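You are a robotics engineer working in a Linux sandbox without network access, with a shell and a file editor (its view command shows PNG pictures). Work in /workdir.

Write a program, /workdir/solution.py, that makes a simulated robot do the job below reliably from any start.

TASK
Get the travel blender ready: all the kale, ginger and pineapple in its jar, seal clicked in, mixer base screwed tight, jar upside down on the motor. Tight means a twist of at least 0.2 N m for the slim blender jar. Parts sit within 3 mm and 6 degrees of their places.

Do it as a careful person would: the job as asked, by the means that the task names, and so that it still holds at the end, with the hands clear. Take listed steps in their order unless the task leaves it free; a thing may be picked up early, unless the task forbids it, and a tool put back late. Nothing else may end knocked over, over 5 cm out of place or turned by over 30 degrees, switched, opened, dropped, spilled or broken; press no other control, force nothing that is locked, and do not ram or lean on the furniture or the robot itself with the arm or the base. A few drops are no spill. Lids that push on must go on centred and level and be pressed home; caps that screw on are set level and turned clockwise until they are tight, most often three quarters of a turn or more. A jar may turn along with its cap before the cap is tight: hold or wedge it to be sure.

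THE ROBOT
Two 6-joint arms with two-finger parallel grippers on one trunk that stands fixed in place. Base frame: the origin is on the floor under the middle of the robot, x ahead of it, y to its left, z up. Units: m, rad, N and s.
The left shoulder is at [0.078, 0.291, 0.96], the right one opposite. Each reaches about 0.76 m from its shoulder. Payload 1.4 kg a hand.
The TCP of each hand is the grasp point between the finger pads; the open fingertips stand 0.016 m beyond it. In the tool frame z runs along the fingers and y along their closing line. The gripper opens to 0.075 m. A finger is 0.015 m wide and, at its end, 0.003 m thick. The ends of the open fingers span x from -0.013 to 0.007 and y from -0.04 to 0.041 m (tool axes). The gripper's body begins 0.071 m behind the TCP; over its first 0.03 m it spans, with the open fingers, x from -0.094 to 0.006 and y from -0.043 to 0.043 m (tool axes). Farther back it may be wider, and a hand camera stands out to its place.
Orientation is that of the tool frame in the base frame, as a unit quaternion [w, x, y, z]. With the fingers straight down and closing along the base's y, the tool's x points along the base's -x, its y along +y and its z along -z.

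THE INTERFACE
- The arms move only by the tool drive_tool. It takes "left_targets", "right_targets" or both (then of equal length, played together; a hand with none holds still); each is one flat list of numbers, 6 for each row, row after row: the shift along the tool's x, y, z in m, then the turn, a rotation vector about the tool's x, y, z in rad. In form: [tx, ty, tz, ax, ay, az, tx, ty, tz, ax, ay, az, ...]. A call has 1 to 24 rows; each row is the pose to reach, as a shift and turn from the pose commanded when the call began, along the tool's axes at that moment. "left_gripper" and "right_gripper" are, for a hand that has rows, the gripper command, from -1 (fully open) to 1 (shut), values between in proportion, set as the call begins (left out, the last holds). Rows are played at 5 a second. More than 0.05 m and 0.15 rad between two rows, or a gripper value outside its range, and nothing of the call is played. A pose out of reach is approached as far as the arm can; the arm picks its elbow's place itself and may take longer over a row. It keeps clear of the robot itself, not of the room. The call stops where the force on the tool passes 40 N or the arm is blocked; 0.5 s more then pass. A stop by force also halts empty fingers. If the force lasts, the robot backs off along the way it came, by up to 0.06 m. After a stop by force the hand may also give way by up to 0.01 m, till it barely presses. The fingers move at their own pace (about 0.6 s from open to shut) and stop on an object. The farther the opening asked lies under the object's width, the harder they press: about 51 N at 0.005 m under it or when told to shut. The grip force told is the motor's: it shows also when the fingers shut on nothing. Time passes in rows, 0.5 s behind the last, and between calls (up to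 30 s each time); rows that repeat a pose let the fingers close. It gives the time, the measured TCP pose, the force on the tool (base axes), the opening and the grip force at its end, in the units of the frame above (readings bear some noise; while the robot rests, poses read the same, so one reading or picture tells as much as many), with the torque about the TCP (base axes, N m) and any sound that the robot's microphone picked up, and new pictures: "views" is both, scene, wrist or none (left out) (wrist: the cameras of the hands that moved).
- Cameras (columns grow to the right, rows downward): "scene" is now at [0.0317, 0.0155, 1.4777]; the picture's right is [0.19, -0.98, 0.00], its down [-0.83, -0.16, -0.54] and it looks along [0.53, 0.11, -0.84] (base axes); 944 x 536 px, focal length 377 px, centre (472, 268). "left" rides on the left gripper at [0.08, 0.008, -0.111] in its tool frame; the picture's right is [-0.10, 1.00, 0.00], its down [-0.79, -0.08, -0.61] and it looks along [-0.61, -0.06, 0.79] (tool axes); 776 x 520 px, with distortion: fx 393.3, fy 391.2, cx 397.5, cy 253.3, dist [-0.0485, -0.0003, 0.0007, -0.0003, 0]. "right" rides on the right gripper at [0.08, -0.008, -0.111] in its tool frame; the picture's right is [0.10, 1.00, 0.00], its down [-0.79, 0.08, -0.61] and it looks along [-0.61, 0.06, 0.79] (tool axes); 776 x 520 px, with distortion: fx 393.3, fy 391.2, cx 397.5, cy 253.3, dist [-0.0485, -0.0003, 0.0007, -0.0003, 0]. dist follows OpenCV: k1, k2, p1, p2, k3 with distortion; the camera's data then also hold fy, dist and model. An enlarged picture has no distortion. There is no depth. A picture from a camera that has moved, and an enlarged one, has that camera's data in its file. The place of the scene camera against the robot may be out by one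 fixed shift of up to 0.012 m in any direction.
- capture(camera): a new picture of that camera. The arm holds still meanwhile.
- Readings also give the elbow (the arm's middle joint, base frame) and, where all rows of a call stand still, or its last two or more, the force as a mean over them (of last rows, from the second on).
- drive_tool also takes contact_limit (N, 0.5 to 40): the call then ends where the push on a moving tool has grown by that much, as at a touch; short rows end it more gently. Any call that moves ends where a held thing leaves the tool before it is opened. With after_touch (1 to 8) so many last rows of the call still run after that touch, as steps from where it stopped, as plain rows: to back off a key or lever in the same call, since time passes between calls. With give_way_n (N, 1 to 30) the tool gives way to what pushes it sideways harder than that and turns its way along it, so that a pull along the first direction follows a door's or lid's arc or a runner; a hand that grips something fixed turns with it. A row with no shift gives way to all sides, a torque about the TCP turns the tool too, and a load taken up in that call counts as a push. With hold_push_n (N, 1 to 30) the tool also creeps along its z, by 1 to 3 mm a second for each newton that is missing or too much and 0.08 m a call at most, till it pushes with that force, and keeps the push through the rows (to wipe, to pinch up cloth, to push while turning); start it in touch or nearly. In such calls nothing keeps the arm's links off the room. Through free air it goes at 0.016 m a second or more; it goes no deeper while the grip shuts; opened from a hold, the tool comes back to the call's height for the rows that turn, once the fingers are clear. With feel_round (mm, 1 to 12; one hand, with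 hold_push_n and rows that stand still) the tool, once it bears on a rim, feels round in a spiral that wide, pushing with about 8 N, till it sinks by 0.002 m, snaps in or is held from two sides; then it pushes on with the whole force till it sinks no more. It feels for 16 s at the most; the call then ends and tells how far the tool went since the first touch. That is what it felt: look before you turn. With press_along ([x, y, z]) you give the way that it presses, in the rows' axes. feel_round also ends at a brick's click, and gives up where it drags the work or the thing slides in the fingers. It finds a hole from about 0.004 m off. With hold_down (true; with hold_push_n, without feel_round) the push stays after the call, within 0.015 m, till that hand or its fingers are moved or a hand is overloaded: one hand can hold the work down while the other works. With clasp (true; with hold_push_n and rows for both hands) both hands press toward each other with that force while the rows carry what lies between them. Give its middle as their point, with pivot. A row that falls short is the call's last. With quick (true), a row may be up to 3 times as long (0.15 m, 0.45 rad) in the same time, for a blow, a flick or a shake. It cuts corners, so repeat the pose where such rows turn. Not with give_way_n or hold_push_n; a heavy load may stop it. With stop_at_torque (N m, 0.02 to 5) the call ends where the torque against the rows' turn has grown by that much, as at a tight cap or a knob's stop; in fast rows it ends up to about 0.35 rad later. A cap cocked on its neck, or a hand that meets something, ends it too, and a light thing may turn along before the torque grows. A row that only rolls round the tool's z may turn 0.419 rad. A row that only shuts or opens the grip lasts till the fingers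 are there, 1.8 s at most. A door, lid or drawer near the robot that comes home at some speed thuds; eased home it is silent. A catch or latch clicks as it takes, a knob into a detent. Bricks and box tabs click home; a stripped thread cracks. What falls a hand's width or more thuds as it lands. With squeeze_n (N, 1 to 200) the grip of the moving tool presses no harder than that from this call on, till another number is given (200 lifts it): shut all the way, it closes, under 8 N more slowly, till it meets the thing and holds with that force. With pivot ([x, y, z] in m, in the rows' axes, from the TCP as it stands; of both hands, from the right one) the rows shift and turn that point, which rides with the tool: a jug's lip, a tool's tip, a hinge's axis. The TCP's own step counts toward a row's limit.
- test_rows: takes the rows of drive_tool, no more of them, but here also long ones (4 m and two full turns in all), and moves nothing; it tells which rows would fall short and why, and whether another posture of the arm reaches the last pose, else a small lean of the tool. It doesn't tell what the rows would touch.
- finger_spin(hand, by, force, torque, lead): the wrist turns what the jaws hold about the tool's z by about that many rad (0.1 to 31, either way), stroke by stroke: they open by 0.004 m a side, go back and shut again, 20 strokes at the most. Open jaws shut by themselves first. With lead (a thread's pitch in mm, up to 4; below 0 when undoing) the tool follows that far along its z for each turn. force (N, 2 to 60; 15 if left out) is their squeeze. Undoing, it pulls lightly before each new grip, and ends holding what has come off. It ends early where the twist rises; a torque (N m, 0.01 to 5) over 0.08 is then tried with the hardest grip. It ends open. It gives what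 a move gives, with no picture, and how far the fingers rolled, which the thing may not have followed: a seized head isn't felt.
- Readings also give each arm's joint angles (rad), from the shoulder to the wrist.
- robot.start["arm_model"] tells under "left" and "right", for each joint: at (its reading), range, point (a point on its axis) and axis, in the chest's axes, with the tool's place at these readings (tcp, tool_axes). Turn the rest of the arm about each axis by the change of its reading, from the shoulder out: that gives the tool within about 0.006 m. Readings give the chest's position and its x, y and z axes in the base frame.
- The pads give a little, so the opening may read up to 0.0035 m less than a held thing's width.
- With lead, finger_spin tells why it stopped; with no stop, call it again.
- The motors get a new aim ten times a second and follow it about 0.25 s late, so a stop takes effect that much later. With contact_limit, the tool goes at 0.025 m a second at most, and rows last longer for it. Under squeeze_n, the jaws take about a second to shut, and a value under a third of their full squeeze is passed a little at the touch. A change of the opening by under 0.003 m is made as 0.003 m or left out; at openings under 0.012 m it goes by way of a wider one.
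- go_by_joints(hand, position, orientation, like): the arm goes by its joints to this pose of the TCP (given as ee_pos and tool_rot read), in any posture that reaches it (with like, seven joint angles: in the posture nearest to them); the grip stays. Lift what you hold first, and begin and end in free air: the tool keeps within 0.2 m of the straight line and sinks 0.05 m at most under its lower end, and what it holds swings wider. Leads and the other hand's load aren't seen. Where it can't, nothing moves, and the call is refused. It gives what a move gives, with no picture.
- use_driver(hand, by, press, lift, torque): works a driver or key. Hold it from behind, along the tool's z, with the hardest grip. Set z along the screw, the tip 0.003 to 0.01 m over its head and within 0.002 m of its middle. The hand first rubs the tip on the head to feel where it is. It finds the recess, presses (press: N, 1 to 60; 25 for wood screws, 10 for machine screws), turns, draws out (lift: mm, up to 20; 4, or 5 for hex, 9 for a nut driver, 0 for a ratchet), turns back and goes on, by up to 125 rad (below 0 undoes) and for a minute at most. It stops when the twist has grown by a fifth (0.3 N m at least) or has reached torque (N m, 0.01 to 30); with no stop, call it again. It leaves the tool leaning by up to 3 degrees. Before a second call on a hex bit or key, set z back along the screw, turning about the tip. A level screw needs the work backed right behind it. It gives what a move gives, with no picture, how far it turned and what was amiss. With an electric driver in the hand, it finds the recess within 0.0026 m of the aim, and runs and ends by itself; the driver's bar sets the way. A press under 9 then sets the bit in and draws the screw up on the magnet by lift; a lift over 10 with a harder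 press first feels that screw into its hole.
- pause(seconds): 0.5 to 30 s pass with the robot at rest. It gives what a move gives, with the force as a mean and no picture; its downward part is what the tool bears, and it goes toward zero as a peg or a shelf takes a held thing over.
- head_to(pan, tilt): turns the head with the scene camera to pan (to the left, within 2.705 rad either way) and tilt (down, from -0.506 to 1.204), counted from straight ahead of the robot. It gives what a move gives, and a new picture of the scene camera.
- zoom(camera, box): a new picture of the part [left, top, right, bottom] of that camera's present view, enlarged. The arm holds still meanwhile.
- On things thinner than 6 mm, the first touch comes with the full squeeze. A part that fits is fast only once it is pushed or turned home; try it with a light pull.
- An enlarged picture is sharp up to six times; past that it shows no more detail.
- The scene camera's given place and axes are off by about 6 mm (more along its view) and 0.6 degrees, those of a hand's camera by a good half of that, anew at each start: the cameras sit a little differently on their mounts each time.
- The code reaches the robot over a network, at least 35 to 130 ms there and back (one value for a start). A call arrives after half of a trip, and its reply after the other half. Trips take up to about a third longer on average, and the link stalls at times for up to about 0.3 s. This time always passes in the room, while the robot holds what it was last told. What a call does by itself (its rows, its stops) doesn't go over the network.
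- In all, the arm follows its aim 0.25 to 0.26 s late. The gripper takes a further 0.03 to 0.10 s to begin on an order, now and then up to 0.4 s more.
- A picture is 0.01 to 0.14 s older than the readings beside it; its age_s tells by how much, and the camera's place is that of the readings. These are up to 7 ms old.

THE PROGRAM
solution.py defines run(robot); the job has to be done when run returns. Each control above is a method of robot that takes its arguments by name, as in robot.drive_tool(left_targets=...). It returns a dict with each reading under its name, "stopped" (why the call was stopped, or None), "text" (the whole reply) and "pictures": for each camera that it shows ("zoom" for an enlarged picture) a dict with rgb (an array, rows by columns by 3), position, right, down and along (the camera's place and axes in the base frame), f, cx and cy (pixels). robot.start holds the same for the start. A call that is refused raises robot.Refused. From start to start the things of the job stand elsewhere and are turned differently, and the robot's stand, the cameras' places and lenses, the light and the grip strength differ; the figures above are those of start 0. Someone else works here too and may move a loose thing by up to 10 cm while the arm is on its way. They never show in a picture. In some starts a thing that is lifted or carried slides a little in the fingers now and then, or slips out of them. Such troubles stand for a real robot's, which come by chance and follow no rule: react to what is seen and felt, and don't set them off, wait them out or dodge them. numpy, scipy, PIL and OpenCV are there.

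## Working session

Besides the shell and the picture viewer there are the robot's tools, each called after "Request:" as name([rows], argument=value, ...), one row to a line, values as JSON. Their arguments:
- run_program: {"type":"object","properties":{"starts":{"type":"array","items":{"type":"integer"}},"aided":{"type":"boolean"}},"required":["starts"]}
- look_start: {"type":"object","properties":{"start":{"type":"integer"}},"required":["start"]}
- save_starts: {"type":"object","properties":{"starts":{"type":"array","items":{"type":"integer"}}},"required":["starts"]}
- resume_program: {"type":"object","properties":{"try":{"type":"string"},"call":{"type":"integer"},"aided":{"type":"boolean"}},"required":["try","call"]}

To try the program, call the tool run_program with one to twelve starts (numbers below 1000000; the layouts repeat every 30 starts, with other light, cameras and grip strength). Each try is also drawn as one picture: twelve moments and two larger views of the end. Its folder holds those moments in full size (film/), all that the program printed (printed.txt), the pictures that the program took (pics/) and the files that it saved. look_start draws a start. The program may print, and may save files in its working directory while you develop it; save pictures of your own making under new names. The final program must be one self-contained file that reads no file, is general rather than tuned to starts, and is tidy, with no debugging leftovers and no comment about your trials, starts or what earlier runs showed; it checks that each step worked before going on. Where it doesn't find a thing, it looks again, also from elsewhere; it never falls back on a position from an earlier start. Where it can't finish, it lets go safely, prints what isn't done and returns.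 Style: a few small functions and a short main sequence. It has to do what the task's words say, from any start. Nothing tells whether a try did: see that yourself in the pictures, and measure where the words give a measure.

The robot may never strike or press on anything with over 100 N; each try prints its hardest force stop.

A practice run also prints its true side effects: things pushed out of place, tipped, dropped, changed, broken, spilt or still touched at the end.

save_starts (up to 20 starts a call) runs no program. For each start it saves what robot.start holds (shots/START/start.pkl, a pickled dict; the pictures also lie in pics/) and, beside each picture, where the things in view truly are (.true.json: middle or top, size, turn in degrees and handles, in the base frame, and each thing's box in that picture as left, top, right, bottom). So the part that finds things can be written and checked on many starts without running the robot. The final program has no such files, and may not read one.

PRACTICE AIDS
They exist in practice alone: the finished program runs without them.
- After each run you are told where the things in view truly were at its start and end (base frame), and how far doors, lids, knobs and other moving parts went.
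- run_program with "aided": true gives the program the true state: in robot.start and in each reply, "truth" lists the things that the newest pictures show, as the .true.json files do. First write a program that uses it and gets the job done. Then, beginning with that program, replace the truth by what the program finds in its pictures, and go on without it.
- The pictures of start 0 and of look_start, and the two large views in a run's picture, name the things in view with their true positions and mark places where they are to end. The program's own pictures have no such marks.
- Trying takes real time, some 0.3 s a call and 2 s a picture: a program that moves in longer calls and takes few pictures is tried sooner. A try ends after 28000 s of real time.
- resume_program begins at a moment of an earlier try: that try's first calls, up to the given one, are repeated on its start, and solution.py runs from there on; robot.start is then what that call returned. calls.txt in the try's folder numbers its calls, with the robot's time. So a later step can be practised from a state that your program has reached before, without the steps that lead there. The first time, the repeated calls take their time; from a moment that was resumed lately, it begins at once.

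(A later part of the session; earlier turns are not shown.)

```bash
cd /workdir/dev; cat p5_calibration.py p6_motion.py
```

```text
# ---------------------------------------------------------------- calibration by the grain of the table

SLACK = np.repeat([0.003, 0.0007], 3)
HEAD_SPREAD = np.repeat([0.008, 0.006], 3)
ARM_SPREAD = np.r_[0.008, 0.01, 0.01, 0.05, 0.05, 0.05, np.repeat([0.004, 0.0025, 0.004], 3), 0.01, 0.003, 0.003]
TIP_CORNERS = np.array([[0.005, -0.0396, 0.016], [0.005, 0.0396, 0.016]])


def patterns(views, poses, ground, bare, scales):
    """The grain on the ground as each view shows it, and where both see bare wood."""
    for view, T in zip(views, poses):
        bare = bare & (view.sample("wood", ground, T) > 0.99)
    return *(grain(view.sample("light", ground, T), bare, *scales) for view, T in zip(views, poses)), bare


def align_roughly(view, head, guesses, ground, bare):
    """The guess of the camera's pose that suits the head camera's map best, shifted along the table to fit."""
    ground, bare, margin = ground[::2, ::2], bare[::2, ::2], 14
    mapped = np.pad(patterns([head], [head.T], ground, bare, (1, 4))[0], margin)
    found = []
    for T in guesses:
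        seen, mask = patterns([view], [T], ground, bare, (1, 4))
        scores = cv2.matchTemplate(mapped, seen, cv2.TM_CCORR) / np.sqrt(mask.sum() + 1)
        steps = np.subtract(np.unravel_index(scores.argmax(), scores.shape), margin)
        found.append((scores.max(), shift(*steps * 2 * MAP_STEP) @ T))
    return max(found, key=lambda f: f[0])[1]


def align(view, head, T, ground, bare):
    """The poses of both cameras at which their pictures of the grain agree, the weights of that finding, and its quality."""
    poses, stiffness = np.array([T, head.T]), np.diag(np.repeat([100, 300, 400, 600], 3))
    for scales in [(3, 9)] * 3 + [(2, 6)] * 3 + [(1.1, 4)] * 6:
        a, b, mask = patterns([view, head], poses, ground, bare, scales)
        a, b = (p / np.sqrt(blur(p * p, 9) + 1e-3) for p in (a, b))
        likeness = blur(a * b, 9)
        used = grow(mask, -1) & (likeness > 0)
        gx, gy = (g[used] for g in np.gradient((a + b) / 2, MAP_STEP))
        columns = []
        for sign, pose_ in zip((1, -1), poses):
            ray = ground[used] - pose_[:3, 3]
            slope = sign * vector(gx, gy, -(gx * ray[:, 0] + gy * ray[:, 1]) / ray[:, 2])
            columns += [np.cross(ray, slope), slope]
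        weight = (likeness / np.sqrt(1 + (a - b) ** 2))[used, None] / 4
        J, miss = np.hstack(columns) * weight, (a - b)[used] * weight[:, 0]
        poses = nudge(poses, 1.5 * np.linalg.solve(J.T @ J + stiffness ** 2, J.T @ miss).reshape(2, 6))
    weights = np.linalg.qr(np.r_[np.c_[J[:, :6], J], np.eye(18)[:6] / SLACK[:, None], np.zeros((12, 18))], mode="r")[6:, 6:]
    return poses, weights, np.sum(likeness[mask]) / (mask.sum() + 1500)


def find_fingertips(views, mount):
    """The rays to the open fingers' outermost corners, which are dark in all the pictures."""
    light, lens = np.percentile([view.map("light") for view in views], 70, 0), views[0]
    tips = []
    for u, v in np.int32(lens.project(TIP_CORNERS, mount)):
        patch = cv2.resize(np.exp(light[v - 25:v + 25, u - 25:u + 25]), None, fx=4, fy=4)
        rows, columns = np.nonzero(largest(patch < np.percentile(patch, [3, 70]).mean()))
        end = rows < rows.min() + 12
        tips.append(np.array([columns[end].mean(), rows[end].mean() - 7]) / 4 + (u - 25.375, v - 25.375))
    return cv2.undistortPoints((np.array(tips)[:, None] - lens.centre) / lens.f, np.eye(3), lens.dist)[:, 0]


class Calibration:
    """The errors of the head camera's place and, for each arm, of its joints, its camera's mount and its stand."""

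    def __init__(self, head, mounts):
        self.nominal_head, self.mounts, self.matches = head, mounts, {hand: [] for hand in SIDE}
        self.fingertips = {}
        self.spread = np.r_[HEAD_SPREAD, ARM_SPREAD, ARM_SPREAD]
        self.x = self.prior = 0 * self.spread
        self.covariance = np.diag(self.spread ** 2)

    def errors(self, hand, x=None):
        joint, mount, stand = np.reshape((self.x if x is None else x)[6:], (2, 3, 6))[int(hand == "right")]
        return joint, twist(mount), twist(stand, np.array([0.06, 0.3 * SIDE[hand], 0.96]))

    def head(self, x=None):
        return nudge(self.nominal_head, (self.x if x is None else x)[:6])

    def links(self, hand, q, x=None):
        joint, _, stand = self.errors(hand, x)
        return [stand @ link for link in chain(hand, q + joint)]

    def camera(self, hand, q, x=None):
        return self.links(hand, q, x)[-1] @ self.mounts[hand] @ self.errors(hand, x)[1]

    def joints(self, hand, T):
        """The joint readings at which the tool is truly at T, and the least margin to a joint's limit."""
        joint, _, stand = self.errors(hand)
        q, stretch = joints(hand, inv(stand) @ T)
        q = q - joint
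        return q, np.minimum(np.minimum(q - LOW, HIGH - q).min(-1), stretch)

    def misfit(self, x):
        misses = [(x - self.prior) / self.spread]
        for hand in SIDE:
            if self.matches[hand]:
                q, poses, weights = map(np.array, zip(*self.matches[hand]))
                miss = np.einsum("nij,nj->ni", weights, np.c_[offset(self.camera(hand, q, x), poses[:, 0]), offset(self.head(x), poses[:, 1])])
                misses.append((miss / (1 + np.sum(miss ** 2, 1, keepdims=True) / 25) ** 0.25).ravel())
        for hand, rays in self.fingertips.items():
            tips = apply(inv(self.mounts[hand] @ self.errors(hand, x)[1]), TIP_CORNERS)
            misses.append((tips[:, :2] / tips[:, 2:] - rays).ravel() / 0.0018)
        return np.concatenate(misses)

    def add(self, hand, q, view, head, room):
        """Matches a picture of a hand camera to the head camera's map and, if it fits, learns from it."""
        near = room.bare & (view.sample("wood", room.ground) > 0) & (norm(room.ground - view.T[:3, 3]) < 0.5)
        if near.sum() < 2000:
            return
        window = tuple(slice(i.min(), i.max()) for i in np.nonzero(grow(near, 12)))
        ground, bare = room.ground[window], room.bare[window]
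        draws = RANDOM.multivariate_normal(self.x, self.covariance, (40, 20, 8, 2)[min(len(self.matches[hand]), 3)])
        T = align_roughly(view, head, [view.T] + [self.camera(hand, q, x) for x in draws], ground, bare)
        poses, weights, quality = align(view, head, T, ground, bare)
        if quality > 0.3:
            self.matches[hand].append((q, poses, weights))
            self.adjust()
            return self.matches[hand][-1]

    def adjust(self):
        for _ in range(3):
            miss = self.misfit(self.x)
            J = np.transpose([self.misfit(self.x + step) - miss for step in 1e-6 * np.eye(len(self.x))]) / 1e-6
            self.covariance = inv(J.T @ J)
            self.x = self.x - self.covariance @ J.T @ miss

    def fix_head(self):
        """From now on the head camera's pose stays, so that places once measured stay true."""
        self.prior[:6], self.spread[:6] = self.x[:6], 1e-6

    def matched_camera(self, hand, q, poses, weights):
        """The camera's pose with what one match tells beyond the model."""
        T = self.camera(hand, q)
        miss = weights @ np.r_[offset(T, poses[0]), offset(self.head(), poses[1])]
        return nudge(T, -SLACK ** 2 * (weights[:, :6].T @ miss))
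# ---------------------------------------------------------------- moving without touching anything

# Spheres (x, y, z, radius) round a finger, from its pad outward, and round the hand and the links of the arm.
FINGER = np.array([[0.004, 0.002, 0.0105, 0.0025], [-0.004, 0.002, 0.0105, 0.0025], [-0.002, 0.003, 0.002, 0.007], [-0.001, 0.005, -0.013, 0.007],
                   [-0.013, 0.004, -0.013, 0.007], [-0.004, 0.008, -0.028, 0.01], [-0.022, 0.007, -0.028, 0.01], [-0.006, 0.014, -0.045, 0.013],
                   [-0.034, 0.012, -0.045, 0.013], [-0.006, 0.012, -0.063, 0.013], [-0.006, 0.032, -0.063, 0.013], [-0.035, 0.03, -0.063, 0.015],
                   [-0.056, 0.012, -0.061, 0.014], [-0.056, 0.03, -0.063, 0.014], [-0.08, 0.008, -0.065, 0.015], [-0.08, 0.028, -0.065, 0.015],
                   [-0.032, 0.022, -0.044, 0.013], [-0.052, 0.016, -0.047, 0.013]])
PALM = np.array([[x, y, -0.082, 0.018] for x in (-0.01, -0.044, -0.078) for y in (-0.03, 0, 0.03)]
                + [[-0.078, 0, -0.1, 0.024], [-0.044, 0, -0.11, 0.037], [-0.044, 0, -0.14, 0.037], [0.01, 0, -0.121, 0.013],
                   [0.035, 0, -0.121, 0.013], [0.06, 0, -0.121, 0.013], [0.086, 0, -0.119, 0.021]])
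LINKS = (np.array([[0, 0, z, 0.05] for z in (0.22, 0.264)]),
         np.array([[0, 0, z, 0.048] for z in (0.06, 0.12, 0.18, 0.252)]),
         np.array([[0, 0, 0.035, 0.042], [0, 0, 0.074, 0.045], [-0.04, 0, 0.074, 0.045], [-0.075, 0, 0.074, 0.043]]))
TRUNK = [box(np.eye(4), (-0.3, -0.43, 0.76), (0.162, 0.43, 0.875))] + [box(shift(0.06, y), (-0.067, -0.067, 0.87), (0.067, 0.067, 1.045), 0.067) for y in (-0.3, 0.3)]
FOOD = {"kale": 3, "pineapple": 3, "ginger": 1}
REST_PARTS = ("plate", "rail")
SIZES = {"kale": (0.016, BITE), "ginger": (0.015, BITE), "pineapple": (0.016, BITE), "ring": (RING_R, RING_H),
         "plate": (0.052, PLATE), "rail": (RAIL_WIDTH / 2, REST),
         "base": (BASE_R, BASE_H), "jar": (JAR_R, JAR_H), "motor": (0.044, MOTOR_H), "blender": (JAR_R, BLENDER_H)}


class Thing:
    """Something to handle, with the pose of the middle of its foot: in the base frame or, while it is held, in the tool's."""

    def __init__(self, kind, T):
        self.kind, self.T, (self.radius, self.height) = kind, T, SIZES[kind]

    @property
    def at(self):
        return self.T[:3, 3]

    @property
    def middle(self):
        return apply(self.T, self.height / 2 * UP)

    @property
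    def upright(self):
        return self.T[2, 2] > 0.9

    @property
    def lies(self):
        return abs(self.T[2, 2]) < 0.9

    def box(self):
        half = (RAIL_LENGTH / 2 if self.kind == "rail" else self.radius, self.radius)
        return box(self.T, (*np.negative(half), 0), (*half, self.height), self.radius)

    def spheres(self):
        r = min(self.height / 2, 0.012)
        points = lathe(*[(max(self.radius - r, 0), z) for z in np.linspace(r, self.height - r, int(self.height / 0.03) + 1)])[::8]
        return np.c_[apply(self.T, points), np.full(len(points), r)]


def steps_along(hand, path, pace):
    """Postures along a path of postures, so close together that each can be a row."""
    steps = []
    for a, b in zip(path, path[1:]):
        moves = chain(hand, np.linspace(a, b, 9))[-1]
        size = 8 * (norm(offset(moves[1:], moves[:-1]).reshape(-1, 2, 3)) / [0.13, 0.04]).max()
        steps += list(np.linspace(a, b, int(max(size, abs(b - a).max() / 0.18) / pace) + 2)[1:])
    return steps


class Rig:
    """The robot, with its calibration and what it knows of the things round it."""

    def __init__(self, robot):
        self.robot, self.state = robot, dict(robot.start)
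        mounts = {hand: inv(chain(hand, self.q(hand))[-1]) @ camera_pose(robot.start["pictures"][hand]) for hand in SIDE}
        self.calibration = Calibration(None, mounts)
        self.room, self.head, self.lens, self.wood, self.heard = None, None, None, {}, ""
        self.things, self.remembered, self.doubted, self.upset, self.held = [], [], [], set(), dict.fromkeys(SIDE)
        self.expected = {"motor": 1, "jar": 1, "base": 1, "ring": 1, **FOOD}

    def do(self, control, **arguments):
        try:
            reply = getattr(self.robot, control)(**arguments)
        except self.robot.Refused as refusal:
            raise Failed(f"{control} was refused: {refusal}") from refusal
        self.state.update(reply)
        self.heard += str(reply.get("heard", ""))
        return reply

    def all(self, *kinds):
        return [thing for thing in self.things if thing.kind in kinds]

    def the(self, *kinds):
        return self.all(*kinds)[0]

    def q(self, hand):
        return np.delete(self.state[hand + "_joint angles"], 2)

    def tool(self, hand):
        return self.calibration.links(hand, self.q(hand))[-1]

    def carried(self, hand):
        """The held thing as it lies in the base frame."""
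        return Thing(self.held[hand].kind, self.tool(hand) @ self.held[hand].T)

    def opening(self, hand):
        return self.state[hand + "_opening"]

    def holds(self, hand):
        return self.held[hand] is not None and self.opening(hand) > GRIPS[self.held[hand].kind].width / 2

    def spheres(self, hand, q, opening=None, ignore=()):
        """The centres and radii of the spheres round an arm and its load at the postures q."""
        finger = FINGER + [0, (self.opening(hand) if opening is None else opening) / 2, 0, 0]
        load = [self.held[hand].spheres()] if self.held[hand] not in (None, *ignore) else []
        parts = [*LINKS, np.concatenate([PALM, finger, finger * [1, -1, 1, 1], *load])]
        centres = [apply(T, part[:, :3]) for T, part in zip(self.calibration.links(hand, q), parts)]
        return np.concatenate(centres, -2), np.concatenate(parts)[:, 3]

    def gaps(self, hand, q, opening=None, ignore=(), other=None):
        """How far each sphere keeps from everything, with the other arm where it is or at `other`; and the radii."""
        points, radii = self.spheres(hand, q, opening, ignore)
        boxes = [self.room.table, self.room.board, *TRUNK, *self.room.boxes] + [t.box() for t in self.things if t not in ignore]
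        others, sizes = self.spheres(OTHER[hand], self.q(OTHER[hand]) if other is None else other, None, ignore)
        squares = norm(points)[..., None] ** 2 + norm(others)[..., None, :] ** 2 - 2 * points @ np.swapaxes(others, -1, -2)
        return np.min([box_distance(points, *b) for b in boxes] + [(np.sqrt(abs(squares)) - sizes).min(-1)], 0) - radii, radii

    def clearance(self, hand, q):
        return self.gaps(hand, q)[0].min(-1)

    def ease(self, hand, poses):
        """How far the joints keep from their limits at all the poses in each column: 1 at best, below 0 out of reach."""
        return np.minimum(self.calibration.joints(hand, np.array(poses))[1].min(0) / 0.2, 1)

    def comfort(self, hand, poses, opening=None, ignore=(), other=PARK, limit=1.0):
        """Like `ease`, but also counts the room round the arm. Only some hundred of the likeliest columns are rated."""
        score = np.minimum(self.ease(hand, poses), limit)
        tried = np.argsort(-score - RANDOM.uniform(0, 0.5 * np.clip(score.max(), 0, 1), len(score)))[:250]
        rated, other = np.full(len(score), -99.0), np.broadcast_to(other, (len(score), 6))[tried]
        for stage in poses:
            gaps, radii = self.gaps(hand, self.calibration.joints(hand, stage[tried])[0], opening, ignore, other)
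            score[tried] = np.minimum(score[tried], (gaps / np.minimum(0.7 * radii, 0.02)).min(-1))
        rated[tried] = score[tried]
        return rated

    def route(self, hand, goal, margin=0.015):
        """A short path of postures to the goal that keeps the margin from everything or, failing that, somewhat less."""
        start = self.q(hand)
        needed = np.minimum(self.clearance(hand, np.array([start, goal])) - 0.003, margin)

        def is_free(a, b):
            q = np.linspace(a, b, int(abs(b - a).max() / 0.025) + 2)
            rising = [least + 0.04 * norm(q - end) for least, end in zip(needed, (start, goal))]
            return all(self.clearance(hand, q) > np.minimum(margin, np.minimum(*rising)))

        if is_free(start, goal):
            return [goal]
        swerve = RANDOM.normal(size=(400, 6)) * RANDOM.uniform(0.05, 0.6, (400, 1)) * [1, 1, 1, 0.2, 0.2, 0.2]
        swerve[:, 3] -= swerve[:, 1] + swerve[:, 2]
        stops = np.clip(start + RANDOM.uniform(-0.2, 1.2, (400, 1)).clip(0, 1) * (goal - start) + swerve, LOW, HIGH)
        stops = stops[self.clearance(hand, stops) > margin + 0.005]
        firsts, lasts = [], []
        for stop in sorted(stops, key=lambda q: norm(q - start) + norm(q - goal))[:120]:
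            first, last = is_free(start, stop), is_free(stop, goal)
            firsts, lasts = firsts + [stop] * first, lasts + [stop] * last
            pairs = [(stop, b) for b in lasts[-6:] if first] + [(a, stop) for a in firsts[-6:] if last]
            for a, b in sorted(pairs, key=lambda pair: norm(pair[0] - pair[1])):
                if is_free(a, b):
                    return [a, goal] if a is b else [a, b, goal]
        if margin < 0.008:
            raise Failed(f"there is no free way for the {hand} arm")
        return self.route(hand, goal, margin - 0.004)

    def rows(self, hand, poses, opening=None, **options):
        """One call of drive_tool, with the poses given in the tool's own frame."""
        options[hand + "_targets"] = np.c_[poses[:, :3, 3], rotvec(poses[:, :3, :3])].ravel().tolist()
        if opening is not None:
            options[hand + "_gripper"] = float(np.clip(1 - 2 * opening / FULL_OPENING, -1, 1))
        reply = self.do("drive_tool", **options)
        if "left the tool" in str(reply["stopped"]):
            if self.held[hand]:
                self.held[hand] = None
                raise Failed(f"the {hand} hand lost its hold")
            reply["stopped"] = None
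        return reply

    def follow(self, hand, path, pace=1.0, **options):
        """Drives through the postures; fails where the arm is stopped or falls short."""
        while len(path):
            steps = steps_along(hand, [self.q(hand), *path], pace)
            reply = self.rows(hand, inv(chain(hand, self.q(hand))[-1]) @ chain(hand, np.array(steps[:24]))[-1], **options)
            if reply["stopped"]:
                raise Failed(f"the {hand} arm was stopped: {reply['stopped']}")
            if norm((self.tool(hand) - self.calibration.links(hand, steps[:24][-1])[-1])[:3, 3]) > 0.035:
                raise Failed(f"the {hand} arm fell short")
            path, pace = steps[24:], 1.1

    def travel(self, hand, goal, opening=None):
        """Moves on a free path to a posture or a pose of the tool."""
        if opening is not None and abs(opening - self.opening(hand)) > 0.003:
            self.grip(hand, opening)
        self.follow(hand, self.route(hand, goal if goal.ndim == 1 else self.calibration.joints(hand, goal)[0]))

    def line(self, hand, A, B):
        """The postures on the straight way from A to B."""
        q, margin = self.calibration.joints(hand, between(A, B, int((norm(offset(B, A).reshape(2, 3)) / [0.1, 0.02]).max()) + 1))
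        if margin.min() < -0.03:
            raise Failed(f"the {hand} arm cannot reach")
        return q

    def move(self, hand, T, pace=1.0, within=None, **options):
        """Moves the tool straight to T and, if asked, corrects until it is within so many metres of it (in all, or along x, y and z)."""
        self.follow(hand, self.line(hand, self.tool(hand), T), pace, **options)
        for share in (1, 0.7, 0.6, 0.5, 0.5) if within else ():
            miss = offset(T, self.tool(hand))
            if norm(miss / np.r_[[10 * np.max(within)] * 3, np.broadcast_to(within, 3)]) > 1:
                self.follow(hand, self.line(hand, self.tool(hand), nudge(self.tool(hand), share * miss)))

    def press(self, hand, force, **options):
        """Lowers the tool till it bears down with that force and sinks no more."""
        for _ in range(5):
            before = self.tool(hand)
            self.rows(hand, np.tile(np.eye(4), (12, 1, 1)), hold_push_n=force, press_along=(-before[2, :3]).tolist(), **options)
            if options or before[2, 3] - self.tool(hand)[2, 3] < 0.005:
                break

    def grip(self, hand, opening, force=200):
        self.rows(hand, np.eye(4)[None], opening, squeeze_n=force)
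        return self.opening(hand)
```

```bash
cd /workdir/dev; cat p7_looking.py
```

```text
# ---------------------------------------------------------------- looking

# The scores at which a thing counts as found anywhere, and as seen again at its place.
SURE = {"kale": 0.68, "ginger": 0.55, "pineapple": 0.68, "ring": 0.45, "base": 0.35, "jar": 0.23, "blender": 0.3, "motor": 0.5}
LIKELY = {"kale": 0.54, "ginger": 0.44, "pineapple": 0.54, "ring": 0.36, "base": 0.17, "jar": 0.16, "blender": 0.17, "motor": 0.2}
OUTLOOKS = np.array([[0.04, 0.1, 1.72, 1.32, 0.96, 0.04], [0.39, 0.09, 1.53, 1.22, 1.44, -0.93], [0.51, -0.42, 2.21, 0.79, 1.71, -0.6],
                     [0.83, -0.07, 2.25, 0.39, 2.07, -1.36], [1.1, 0.75, 1.19, 1.28, 2.3, -1.55], [0.88, 0.39, 1.19, 1.3, 1.74, 1.52],
                     [0.27, 0.44, 1.49, 1.06, 1.15, 1.03], [0.27, -0.24, 2.38, 0.39, 0.98, 1.68]])


def overview(rig):
    """A sharp picture of the whole table from the head."""
    wide = rig.lens = rig.do("capture", camera="scene")["pictures"]["scene"]
    size = 0.9 * wide["f"] * np.divide(wide["rgb"].shape[1::-1], wide["rgb"].shape[1])
    corners = [np.array([wide["cx"] - 0.75 * wide["f"], wide["cy"]]) + (size - 4) * (i, j) for i in (0, 1) for j in (-1, 0)]
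    tiles = [rig.do("zoom", camera="scene", box=np.int32([*c, *(c + size)]).tolist())["pictures"]["zoom"] for c in corners]
    return View(stitch([wide] + tiles), rig.calibration.head())


def close_up(rig, thing):
    """An enlarged picture of a thing from the head."""
    x, y, z = apply(inv(rig.head.T), thing.middle)
    lens = rig.lens
    size = np.array(lens["rgb"].shape[1::-1])
    half = size / size[1] * lens["f"] * 0.14 / z
    middle = np.clip(lens["f"] * np.array([x, y]) / z + (lens["cx"], lens["cy"]), half, size - half)
    picture = rig.do("zoom", camera="scene", box=np.int32([*(middle - half), *(middle + half)]).tolist())["pictures"]["zoom"]
    return View(picture, rig.head.T, rig.head.wood)


def look(rig, hand):
    """A picture of the hand's camera, placed by the table's grain where enough of that shows."""
    picture, q = rig.do("capture", camera=hand)["pictures"][hand], rig.q(hand)
    view = View(picture, rig.calibration.camera(hand, q), rig.wood[hand])
    match = rig.calibration.add(hand, q, view, rig.head, rig.room)
    if match:
        view.T, rig.wood[hand] = rig.calibration.matched_camera(hand, *match), view.wood
    return view


def calibrate(rig):
    """Parks the arms, maps the table with the head camera and has both hands look at it from many sides."""
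    for hand in SIDE:
        rig.follow(hand, [PARK], opening=FULL_OPENING)
    rig.calibration.nominal_head = camera_pose(rig.do("head_to", pan=0.0, tilt=1.0)["pictures"]["scene"])
    rig.head = overview(rig)
    rig.room, rig.wood = Room(rig.head), dict.fromkeys(SIDE, rig.head.wood)
    for hand in SIDE:
        views = []
        for q in OUTLOOKS[rig.clearance(hand, OUTLOOKS) > 0.03]:
            rig.travel(hand, q)
            views.append(look(rig, hand))
        if len(rig.calibration.matches[hand]) < 4:
            raise Failed(f"the {hand} camera could not be matched to the table")
        rig.calibration.fingertips[hand] = find_fingertips(views, rig.calibration.mounts[hand])
        rig.travel(hand, PARK)
    rig.calibration.adjust()
    rig.calibration.fix_head()
    rig.head.T = rig.calibration.head()
    rig.room = Room(rig.head)


def park(rig, *hands):
    for hand in sorted(hands or SIDE, key=lambda hand: -rig.tool(hand)[2, 3]):
        if abs(rig.q(hand) - PARK).max() > 0.1:
            rig.travel(hand, PARK)


def in_sight(rig, eyes, spots):
    """Whether no tall thing stands between each spot and the eye."""
    rays = spots + 0.012 * UP + np.linspace(0, 0.24, 17)[:, None, None] * unit(eyes - spots)
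    return np.all([rays[0, :, 2] > 0] + [box_distance(rays, *t.box()).min(0) > 0.008 for t in rig.things if t.height > 0.03], 0)


def visible(rig, view, thing):
    """How much of a thing shows in a picture that was just taken."""
    points, eye = thing.spheres()[:, :3], view.T[:3, 3]
    rays = np.linspace(points, eye + 0.04 * unit(points - eye), 80)
    gaps = [box_distance(rays, *t.box()) for t in rig.things if t is not thing and t.height > 0.02]
    for centres, radii in (rig.spheres(hand, rig.q(hand)) for hand in SIDE):
        gaps.append((norm(rays[:, :, None] - centres) - radii).min(-1))
    framed = abs(view.project(points) / view.rgb.shape[1::-1] - 0.5).max(1) < 0.46
    return np.mean(framed & (np.min(gaps, (0, 1)) > 0))


def in_view(rig, view, thing):
    return visible(rig, view, thing) > 0.85


def viewpoints(rig):
    """Yields a picture from the head, then pictures from the hands: first those that show the most of what was hidden."""
    park(rig)
    rig.head = overview(rig)
    yield rig.head
    spots = rig.room.spots(0.012)
    spots = spots[~in_sight(rig, rig.head.T[:3, 3], spots)]
    shown = {}
    for hand in SIDE:
        for q in OUTLOOKS[rig.clearance(hand, OUTLOOKS) > 0.03]:
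            T = rig.calibration.camera(hand, q)
            x, y, z = apply(inv(T), spots).T
            shown[hand, tuple(q)] = (abs(x) < 0.85 * z) & (abs(y + 0.33 * z) < 0.25 * z) & in_sight(rig, T[:3, 3], spots)
    while shown:
        hand, q = max(shown, key=lambda key: shown[key].sum())
        seen = shown.pop((hand, q))
        shown = {key: mask & ~seen for key, mask in shown.items()}
        rig.travel(hand, np.array(q))
        view = look(rig, hand)
        rig.travel(hand, PARK)
        yield view


def measure(rig, views, thing):
    """Whether the views show a resting thing near its supposed place, and its pose by them."""
    shape, share = SHAPES[thing.kind], 1
    if thing.kind == "jar":
        shape, share = JAR_FROM_CLOSE_BY, np.clip(np.mean([visible(rig, view, thing) for view in views]), 0.4, 1)
    score, T = fit(views, shape, thing.T, [0, 0, 0.15 * (thing.kind in FOOD or thing.lies), 0.003, 0.003, 0.002 * (thing.kind == "ring")])
    return score > share * LIKELY[thing.kind], shift(z=thing.at[2] - T[2, 3]) @ T


def shows_ring(view, base):
    """Whether the ring's colour shows in the mouth of the base."""
    mouth = lathe(*[(r, BASE_H) for r in np.linspace(0.004, BASE_R, 8)])
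    return view.sample("orange", apply(base.T, mouth)[None]).mean() > 0.05


def shows_base(view, motor):
    """Whether the base's colour shows just over the collar of the motor."""
    band = lathe((BASE_R, MOTOR_H + 0.006), (BASE_R, MOTOR_H + 0.011))
    print("band", view.sample("deep teal", apply(motor.T, band)[None]).mean())
    return view.sample("deep teal", apply(motor.T, band)[None]).mean() > 0.2


def is_vacant(rig, thing):
    """Whether no known thing stands in the thing's place. The pale ginger is easily mistaken for the shadow beside something."""
    return all(norm((other.middle - thing.middle)[:2]) - other.radius - thing.radius > (0.008 if thing.kind == "ginger" and other.height > 0.03 else -0.012)
               for other in rig.things + rig.doubted if other.kind not in REST_PARTS or thing.kind == "ginger")


def postures(rig, kind):
    """The ways in which a thing may rest, as ranges of turns and a pose. What was lost or is missed may have fallen over."""
    radius, height = SIZES[kind]
    yield (0, np.pi / 2) if kind in FOOD else None, np.eye(4)
    if kind in rig.upset & {"blender"}:
        yield None, upside_down(height)
    if kind in rig.upset & {"blender", "jar", "base"}:
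        for yaw in np.arange(16) * np.pi / 8:
            yield (yaw, yaw + np.pi / 8), pose(rot([0, np.pi / 2, 0]), [-height / 2, 0, radius])


def candidates(rig, view, kind, count, spots):
    """Things of a kind that the view seems to show at the spots, the likeliest first. The clear jar is likeliest where it was left."""
    found = []
    for thing in rig.remembered:
        if thing.kind == kind:
            score, T = fit([view], SHAPES[kind], thing.T, [0, 0, 0, 0.002, 0.002, 0])
            found.append((1.25 * score, Thing(kind, T)))
    for way in postures(rig, kind):
        for score, T in search(view, kind, spots, count, *way):
            thing = Thing(kind, T)
            doubt = 1.15 if thing.lies or kind in FOOD and view is not rig.head else 1
            found.append((score / doubt / (1.5 if kind == "jar" and not in_view(rig, view, thing) else 1), thing))
    return [thing for score, thing in sorted(found, key=lambda f: -f[0]) if score > SURE[kind]]


def place_rest(rig, view, ring):
    """Notes the plate and the rails under a ring that has not been touched yet, unless it lies on the table."""
    foot = rig.room.surface(ring.at)
    if "ring" not in rig.upset:
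        rig.things = [thing for thing in rig.things if thing.kind not in REST_PARTS or norm(thing.at - foot) > 0.04]
        if ring.at[2] - foot[2] > REST / 2:
            T = max(shift(*foot) @ spin(np.arange(0, np.pi, 0.035)), key=lambda T: contrast(view, SHAPES["rest"], T, T[None])[0])
            rig.things += [Thing("plate", T)] + [Thing("rail", T @ shift(y=y)) for y in RAILS]


def sight(rig, view, kind, count, spots):
    """Adds what the view shows of a kind at the spots to the known things, till there are so many."""
    if kind in FOOD:
        spots = spots[in_sight(rig, view.T[:3, 3], spots)]
    for thing in candidates(rig, view, kind, count + 2 * (kind in FOOD), spots + REST * UP * (kind == "ring")):
        if len(rig.all(kind)) < count and is_vacant(rig, thing):
            if view is rig.head or not in_view(rig, rig.head, thing) or kind == "ring" or measure(rig, [rig.head], thing)[0]:
                if kind == "base" and "snap" in rig.heard and not shows_ring(view, thing):
                    thing.T = thing.T @ upside_down(BASE_H)
                rig.things.append(thing)
                if kind == "ring":
                    place_rest(rig, view, thing)


def missing(rig):
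    """The kinds that should be on the table and have not been found. The blender is the jar with the base on it."""
    instead = {"jar": ["blender"], "base": ["blender"], "blender": ["jar"]}
    return [kind for kind, count in rig.expected.items() if len(rig.all(kind, *instead.get(kind, []))) < count]


def survey(rig):
    """Finds anew all that should be on the table."""
    rig.things, rig.remembered = rig.all(*REST_PARTS), rig.all("jar", "blender")
    for view in viewpoints(rig):
        for kind, count in rig.expected.items():
            if kind in missing(rig):
                sight(rig, view, kind, count, rig.room.surface(rig.room.spots()))
        if not missing(rig):
            return
    rig.doubted = []
    rig.upset.update(missing(rig))
    raise Failed(f"the {missing(rig)[0]} was not found")


def check_neighbours(rig, views, thing):
    for other in rig.all("jar", "blender", "base", "motor", *FOOD):
        if other is not thing and norm(other.at - thing.at) < 0.2:
            scores = [contrast(view, SHAPES[other.kind], other.T, other.T[None], 0.003)[0] for view in views if in_view(rig, view, other)]
            if scores and max(scores) < 0.35 * SURE[other.kind]:
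                raise Failed(f"the {other.kind} has been moved")


def confirm(rig, hand, thing):
    """Measures a resting thing again from close by and gives the correction; fails if it or a neighbour has been moved."""
    views, before = [look(rig, hand), close_up(rig, thing)], thing.middle
    check_neighbours(rig, views, thing)
    seen, T = measure(rig, views[:1 + (thing.height > 0.1)], thing)
    if not seen:
        rig.doubted += [thing] * (thing.kind in FOOD)
        raise Failed(f"the {thing.kind} is not where it was seen")
    thing.T = T
    return shift(*(thing.middle - before))


def check_hold(rig, hand, *helpers):
    """Looks how a held thing lies in the fingers, in which it may have slid or swung; gives how far it has."""
    views = [look(rig, eye) for eye in (hand, *helpers)] + [close_up(rig, rig.carried(hand))]
    thing, tool = rig.carried(hand), rig.tool(hand)
    shape, play = SHAPES[thing.kind], 0.1 if thing.kind == "ring" else 0.02
    poses = [thing.T] + [fit(views, shape, thing.T, [play, 0.08 * k, play, 0.003 * k, 0.002, 0.003 * k], tool)[1] for k in (1, 3, 7)]
    scores = np.array([max(contrast(view, shape[:1], T, T[None], 0.001)[0] for view in views) for T in poses])
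    print("hold", thing.kind, scores.round(2))
    T = poses[np.argmax(scores.clip(0.3) - [0, 0.04, 0.1, 0.15])]
    rig.held[hand].T = inv(tool) @ T
    return norm(apply(T - thing.T, [0 * UP, thing.height * UP])).max()
```

```bash
cd /workdir/dev; cat p8_handling.py
```

```text
# ---------------------------------------------------------------- taking, setting down and handing over

BACK, LIFT = shift(z=-0.06), shift(z=0.04)
ANY_TURN, WORK_AREA = (-np.pi, np.pi), ((0.2, 0.55), (-0.35, 0.35))
Grip = namedtuple("Grip", "slants heights rolls depth opening squeeze width")
GRIPS = {"ring": Grip((0.1, 1.2), (RING_H / 2, RING_H / 2), (-2, 2), 0.0127, 0.015, 12, 0.0051),
         "base": Grip((0, 1.0), (0.02, 0.022), (0, 0), 0.006, FULL_OPENING, 30, 0.059),
         "jar": Grip((0.7, 1.6), (0.06, 0.12), (0, 0), 0.006, FULL_OPENING, 40, 0.059),
         "blender": Grip((0.7, 1.6), (0.075, 0.12), (0, 0), 0.006, FULL_OPENING, 45, 0.059),
         **dict.fromkeys(FOOD, Grip((0, 1.0), (0.0115, 0.015), (-1.8, 1.8), 0.009, 0.044, 4.5, 0.022))}


def choose(rate, *ranges):
    """Tries values within the ranges at random, then round the best ones. Gives what `rate` tells of the best: its score comes first."""
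    low, high = np.transpose(ranges)
    tries = RANDOM.uniform(low, high, (2000 * len(ranges), len(ranges)))
    for spread in (0.07, 0.03, 0.012, 0.005, 0):
        results = rate(*tries.T)
        order = np.argsort(-results[0])
        if results[0].max() > 0.9 or results[0].max() < -60 * spread:
            break
        tries = np.r_[tries[order[:8]], tries[order[:8].repeat(24)] + spread * (high - low) * RANDOM.normal(size=(192, len(ranges)))].clip(low, high)
    return [result[order[0]] for result in results]


def either_hand(rate, *ranges):
    """Like `choose`, for the hand that does it best, which is given right after the score."""
    (score, *results), hand = max(((choose(partial(rate, hand), *ranges), hand) for hand in SIDE), key=lambda found: found[0][0])
    return score, hand, *results


def insist(choice, what):
    if choice[0] <= 0:
        raise Failed(f"there is no room to {what}")
    return choice[1:]


def ways_to_hold(thing):
    grip = GRIPS[thing.kind]
    return (ANY_TURN, grip.slants, grip.heights, grip.rolls) if thing.upright or thing.kind == "ring" else (ANY_TURN, (0, np.pi), grip.heights, (0, 2))


def on_wall(T, side):
    """Moves the fingertips from the ring's middle to its wall. Side by side they stay above the rails; one over the other they go deeper."""
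    across = T[:, :3, 1]
    rising = unit(UP - across * across[:, 2:])
    rise = 0.0066 * abs(np.sum(rising * T[:, :3, 0], 1)) - 0.0006 - 0.013 * abs(across[:, 2]).clip(max=0.6)
    return pose(p=rise[:, None] * rising - side[:, None] * unit(across * [1, 1, 0]) * (RING_R + RING_HOLE) / 2) @ T


def hold(kind, heading, slant, height, roll):
    """Poses of the tool round a thing, in its own frame, and how well each is liked (below 0: the palm would touch it)."""
    turn = roll if kind in FOOD else roll - np.clip(roll, -0.4, 0.4) if kind == "ring" else np.pi * (roll > 1)
    T = pose(aim(heading, slant, turn), vector(0, 0, height)) @ shift(z=-GRIPS[kind].depth)
    liking = 1 - 0.15 * (slant - GRIPS[kind].slants[0]) * (kind != "jar") - 0.6 * abs(T[:, 2, 1])
    if kind == "pineapple":
        liking -= 0.5 * np.sin(2 * bearing(T[:, :3, 1])) ** 2
    if kind == "ring":
        T = on_wall(T, np.sign(roll))
    room = box_distance(apply(T, PALM[:, :3]), *Thing(kind, np.eye(4)).box()) - PALM[:, 3]
    return T, liking.clip(0.1) * np.sign(room.min(-1) - 0.004)


def reach(rig, hand, thing, liking, *places):
    """How well the hand can come to the grasps and lift the thing there, and can see a small thing before it takes it."""
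    stages = [stage for G in places for stage in (G, G @ BACK, LIFT @ G)]
    if thing.height < 0.03:
        liking = liking * np.where(in_sight(rig, (stages[1] @ rig.calibration.mounts[hand])[:, :3, 3], thing.at), 1, 0.2)
    return rig.comfort(hand, stages, GRIPS[thing.kind].opening, [thing], limit=np.sign(liking)) * abs(liking)


def best_grasp(rig, hand, thing):
    def rate(*way):
        H, liking = hold(thing.kind, *way)
        return reach(rig, hand, thing, liking, thing.T @ H), thing.T @ H

    return choose(rate, *ways_to_hold(thing))


def close_on(rig, hand, thing, G):
    """Goes the last of the way to the grasp G and shuts the fingers on the thing; gives its pose in the tool's frame."""
    grip, flat, planned = GRIPS[thing.kind], thing.kind == "ring", inv(G) @ thing.T
    width = grip.width * (1 + 0.4 * flat * abs(planned[1, 2]))
    rig.move(hand, G @ shift(z=-0.006), 0.6, within=0.002)
    for _ in range(3):
        rig.move(hand, G, 0.4, within=(0.003, 0.003, 0.0008) if flat else 0.001)
        grasped = inv(rig.tool(hand)) @ thing.T
        a = (rig.tool(hand)[:3, 3] - G[:3, 3]) * 1000
        fits = abs(rig.grip(hand, 0, grip.squeeze) - width) < min(0.007, width / 3)
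        print("closed", thing.kind, a.round(1), ((rig.tool(hand)[:3, 3] - G[:3, 3]) * 1000).round(1), rig.opening(hand), "tilt %.2f" % planned[1, 2])
        shallow = flat and G[2, :3] * [1, 0, 1] @ (inv(G) @ rig.tool(hand))[:3, 3] > 0.0013 + 0.002 * abs(planned[1, 2])
        if fits and not shallow:
            grasped[1, 3] = planned[1, 3]
            return grasped
        rig.grip(hand, grip.opening)
        if not shallow:
            break
    rig.move(hand, LIFT @ G @ shift(z=-0.015) if flat else G @ BACK, 0.6)
    raise Failed(f"the fingers did not close on the {thing.kind}")


def grasp(rig, hand, thing, G):
    """Goes to a standing thing, looks at it once more and takes hold of it."""
    park(rig, OTHER[hand])
    rig.travel(hand, G @ BACK, GRIPS[thing.kind].opening)
    G = confirm(rig, hand, thing) @ G
    rig.upset.add(thing.kind)
    rig.held[hand], thing.T = thing, close_on(rig, hand, thing, G)
    rig.things.remove(thing)


def take(rig, hand, thing, G):
    grasp(rig, hand, thing, G)
    rig.move(hand, LIFT @ rig.tool(hand), 0.6)


def let_go(rig, hand, way=BACK):
    """Opens the fingers and draws them back."""
    thing, rig.held[hand] = rig.held[hand], None
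    rig.grip(hand, GRIPS[thing.kind].opening)
    rig.move(hand, rig.tool(hand) @ way, 0.6)


def leave(rig, hand):
    """Lets go of a thing that stands on the table."""
    rig.things.append(rig.carried(hand))
    if rig.carried(hand).upright:
        rig.upset.discard(rig.held[hand].kind)
    let_go(rig, hand)


def set_down(rig, hand, G):
    rig.travel(hand, LIFT @ G)
    rig.press(hand, 4)
    print("set down", (rig.tool(hand)[:3, 3] - G[:3, 3]) * 1000)
    if rig.tool(hand)[2, 3] - G[2, 3] > 0.025:
        raise Failed(f"the {rig.held[hand].kind} did not reach the table")
    leave(rig, hand)


def footing(rig, thing, x, y):
    """The places on the table or the board, and how well the thing can stand at each: level, with room round it, in reach of both hands."""
    spots = rig.room.surface(vector(x, y, 0))
    room = np.min([box_distance(spots, *b) for b in rig.room.boxes + [t.box() for t in rig.things if t is not thing]], 0)
    far = norm(vector(x - 0.06, abs(y) + 0.3, 0))
    return spots, np.min([(rig.room.flat_round(spots) - 0.033) / 0.008, (room - 0.04) / 0.05, 0.75 + room, (0.66 - far) / 0.03], 0)


def relocate(rig, thing, spot):
    """Moves a thing to another place on the table."""
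    def rate(hand, turn, *way):
        H, liking = hold(thing.kind, *way)
        here, there = thing.T @ H, shift(*spot) @ spin(turn) @ H
        return reach(rig, hand, thing, liking, here, there), here, there

    hand, here, there = insist(either_hand(rate, ANY_TURN, *ways_to_hold(thing)), f"move the {thing.kind}")
    take(rig, hand, thing, here)
    set_down(rig, hand, there)


def put_down(rig, hand):
    """Stands a held thing on a free place, upright if that can be done."""
    def rate(way_up, x, y, turn):
        spots, limit = footing(rig, thing, x, y)
        G = shift(*(spots + 0.004 * UP).T) @ spin(turn) @ way_up @ inv(thing.T)
        return rig.comfort(hand, [G, G @ BACK, LIFT @ G], GRIPS[thing.kind].opening, [thing], limit=limit), G

    thing = rig.held[hand]
    if thing.kind in ("base", "blender"):
        check_hold(rig, hand)
    choice = choose(partial(rate, np.eye(4)), *WORK_AREA, ANY_TURN)
    if choice[0] <= 0 and thing.kind != "jar":
        choice = choose(partial(rate, upside_down(thing.height)), *WORK_AREA, ANY_TURN)
    set_down(rig, hand, *insist(choice, f"put the {thing.kind} down"))


def draw_back(rig, hand):
    """Takes an empty hand out of whatever it is near, and parks it."""
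    if rig.state[hand + "_finger_force"] > 2:
        rig.grip(hand, rig.opening(hand) + 0.016)
    back = rig.tool(hand) @ shift(z=-0.04)
    if rig.clearance(hand, rig.q(hand)) < 0.01 and rig.ease(hand, [back]) > 0:
        rig.move(hand, back, 0.6)
    park(rig, hand)


def free_hands(rig):
    """Lets go of what stands on the table and parks the empty hands; then puts down what is still held."""
    rig.do("pause", seconds=1)
    for hand in SIDE:
        if not rig.holds(hand):
            rig.held[hand] = None
        elif rig.carried(hand).upright and abs(rig.carried(hand).at - rig.room.surface(rig.carried(hand).at))[2] < 0.006:
            leave(rig, hand)
    for hand in sorted(SIDE, key=lambda hand: (rig.holds(hand), -rig.tool(hand)[2, 3])):
        if rig.holds(hand):
            put_down(rig, hand)
        draw_back(rig, hand)


def offer(rig, giver, new_hold):
    """Holds a thing out, low over the table, for the other hand. Gives that hand's hold, turned about the thing's axis to suit."""
    taker, thing = OTHER[giver], rig.held[giver]

    def rate(x, y, z, heading, slant, roll, turn):
        takes = pose(aim(-SIDE[taker] * heading, slant, roll), vector(x, y, z))
        gives = takes @ inv(thing.T @ spin(turn) @ new_hold)
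        comfort = rig.comfort(giver, [gives, gives @ BACK], FULL_OPENING, limit=rig.ease(taker, [takes, takes @ BACK]))
        comfort = rig.comfort(taker, [takes, takes @ BACK], FULL_OPENING, [thing], rig.calibration.joints(giver, gives)[0], comfort)
        parallel = abs(np.sum(takes[:, :3, 1] * gives[:, :3, 1], 1))
        return comfort * (1.84 - z - 0.3 * (parallel if thing.kind == "base" else 1 - parallel)), gives, spin(turn) @ new_hold

    choice = choose(rate, (0.3, 0.48), (-0.12, 0.12), (0.84, 1.05), (0.3, 2.0), (0.2, 1.8), (-1.7, 1.7), ANY_TURN)
    gives, turned_hold = insist(choice, f"hand the {thing.kind} over")
    rig.travel(giver, gives)
    return turned_hold


def hand_over(rig, giver, new_hold):
    """The other hand takes the held thing, with a hold given in the thing's frame."""
    taker = OTHER[giver]
    for _ in range(3):
        new_hold = offer(rig, giver, new_hold)
        if check_hold(rig, giver) < 0.012:
            break
    rig.travel(taker, rig.carried(giver).T @ new_hold @ BACK, FULL_OPENING)
    check_hold(rig, giver, taker)
    offered = rig.carried(giver)
    rig.move(taker, offered.T @ new_hold @ BACK, 0.6)
    rig.held[taker] = Thing(offered.kind, close_on(rig, taker, offered, offered.T @ new_hold))
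    let_go(rig, giver)
    park(rig, giver)


def fetch(rig, hand, thing, new_hold):
    """Gets a thing into the hand with that hold: directly if it can, else by way of the other hand."""
    def rate(turn):
        G = thing.T @ spin(turn) @ new_hold
        return reach(rig, hand, thing, np.ones(len(G)), G), G

    score, G = choose(rate, ANY_TURN)
    if score > 0.3:
        return take(rig, hand, thing, G)
    if best_grasp(rig, OTHER[hand], thing)[0] < 0.3:
        take(rig, hand, thing, *insist(best_grasp(rig, hand, thing), f"take the {thing.kind}"))
        put_down(rig, hand)
        thing = rig.the(thing.kind)
    take(rig, OTHER[hand], thing, *insist(best_grasp(rig, OTHER[hand], thing), f"take the {thing.kind}"))
    hand_over(rig, OTHER[hand], new_hold)
```

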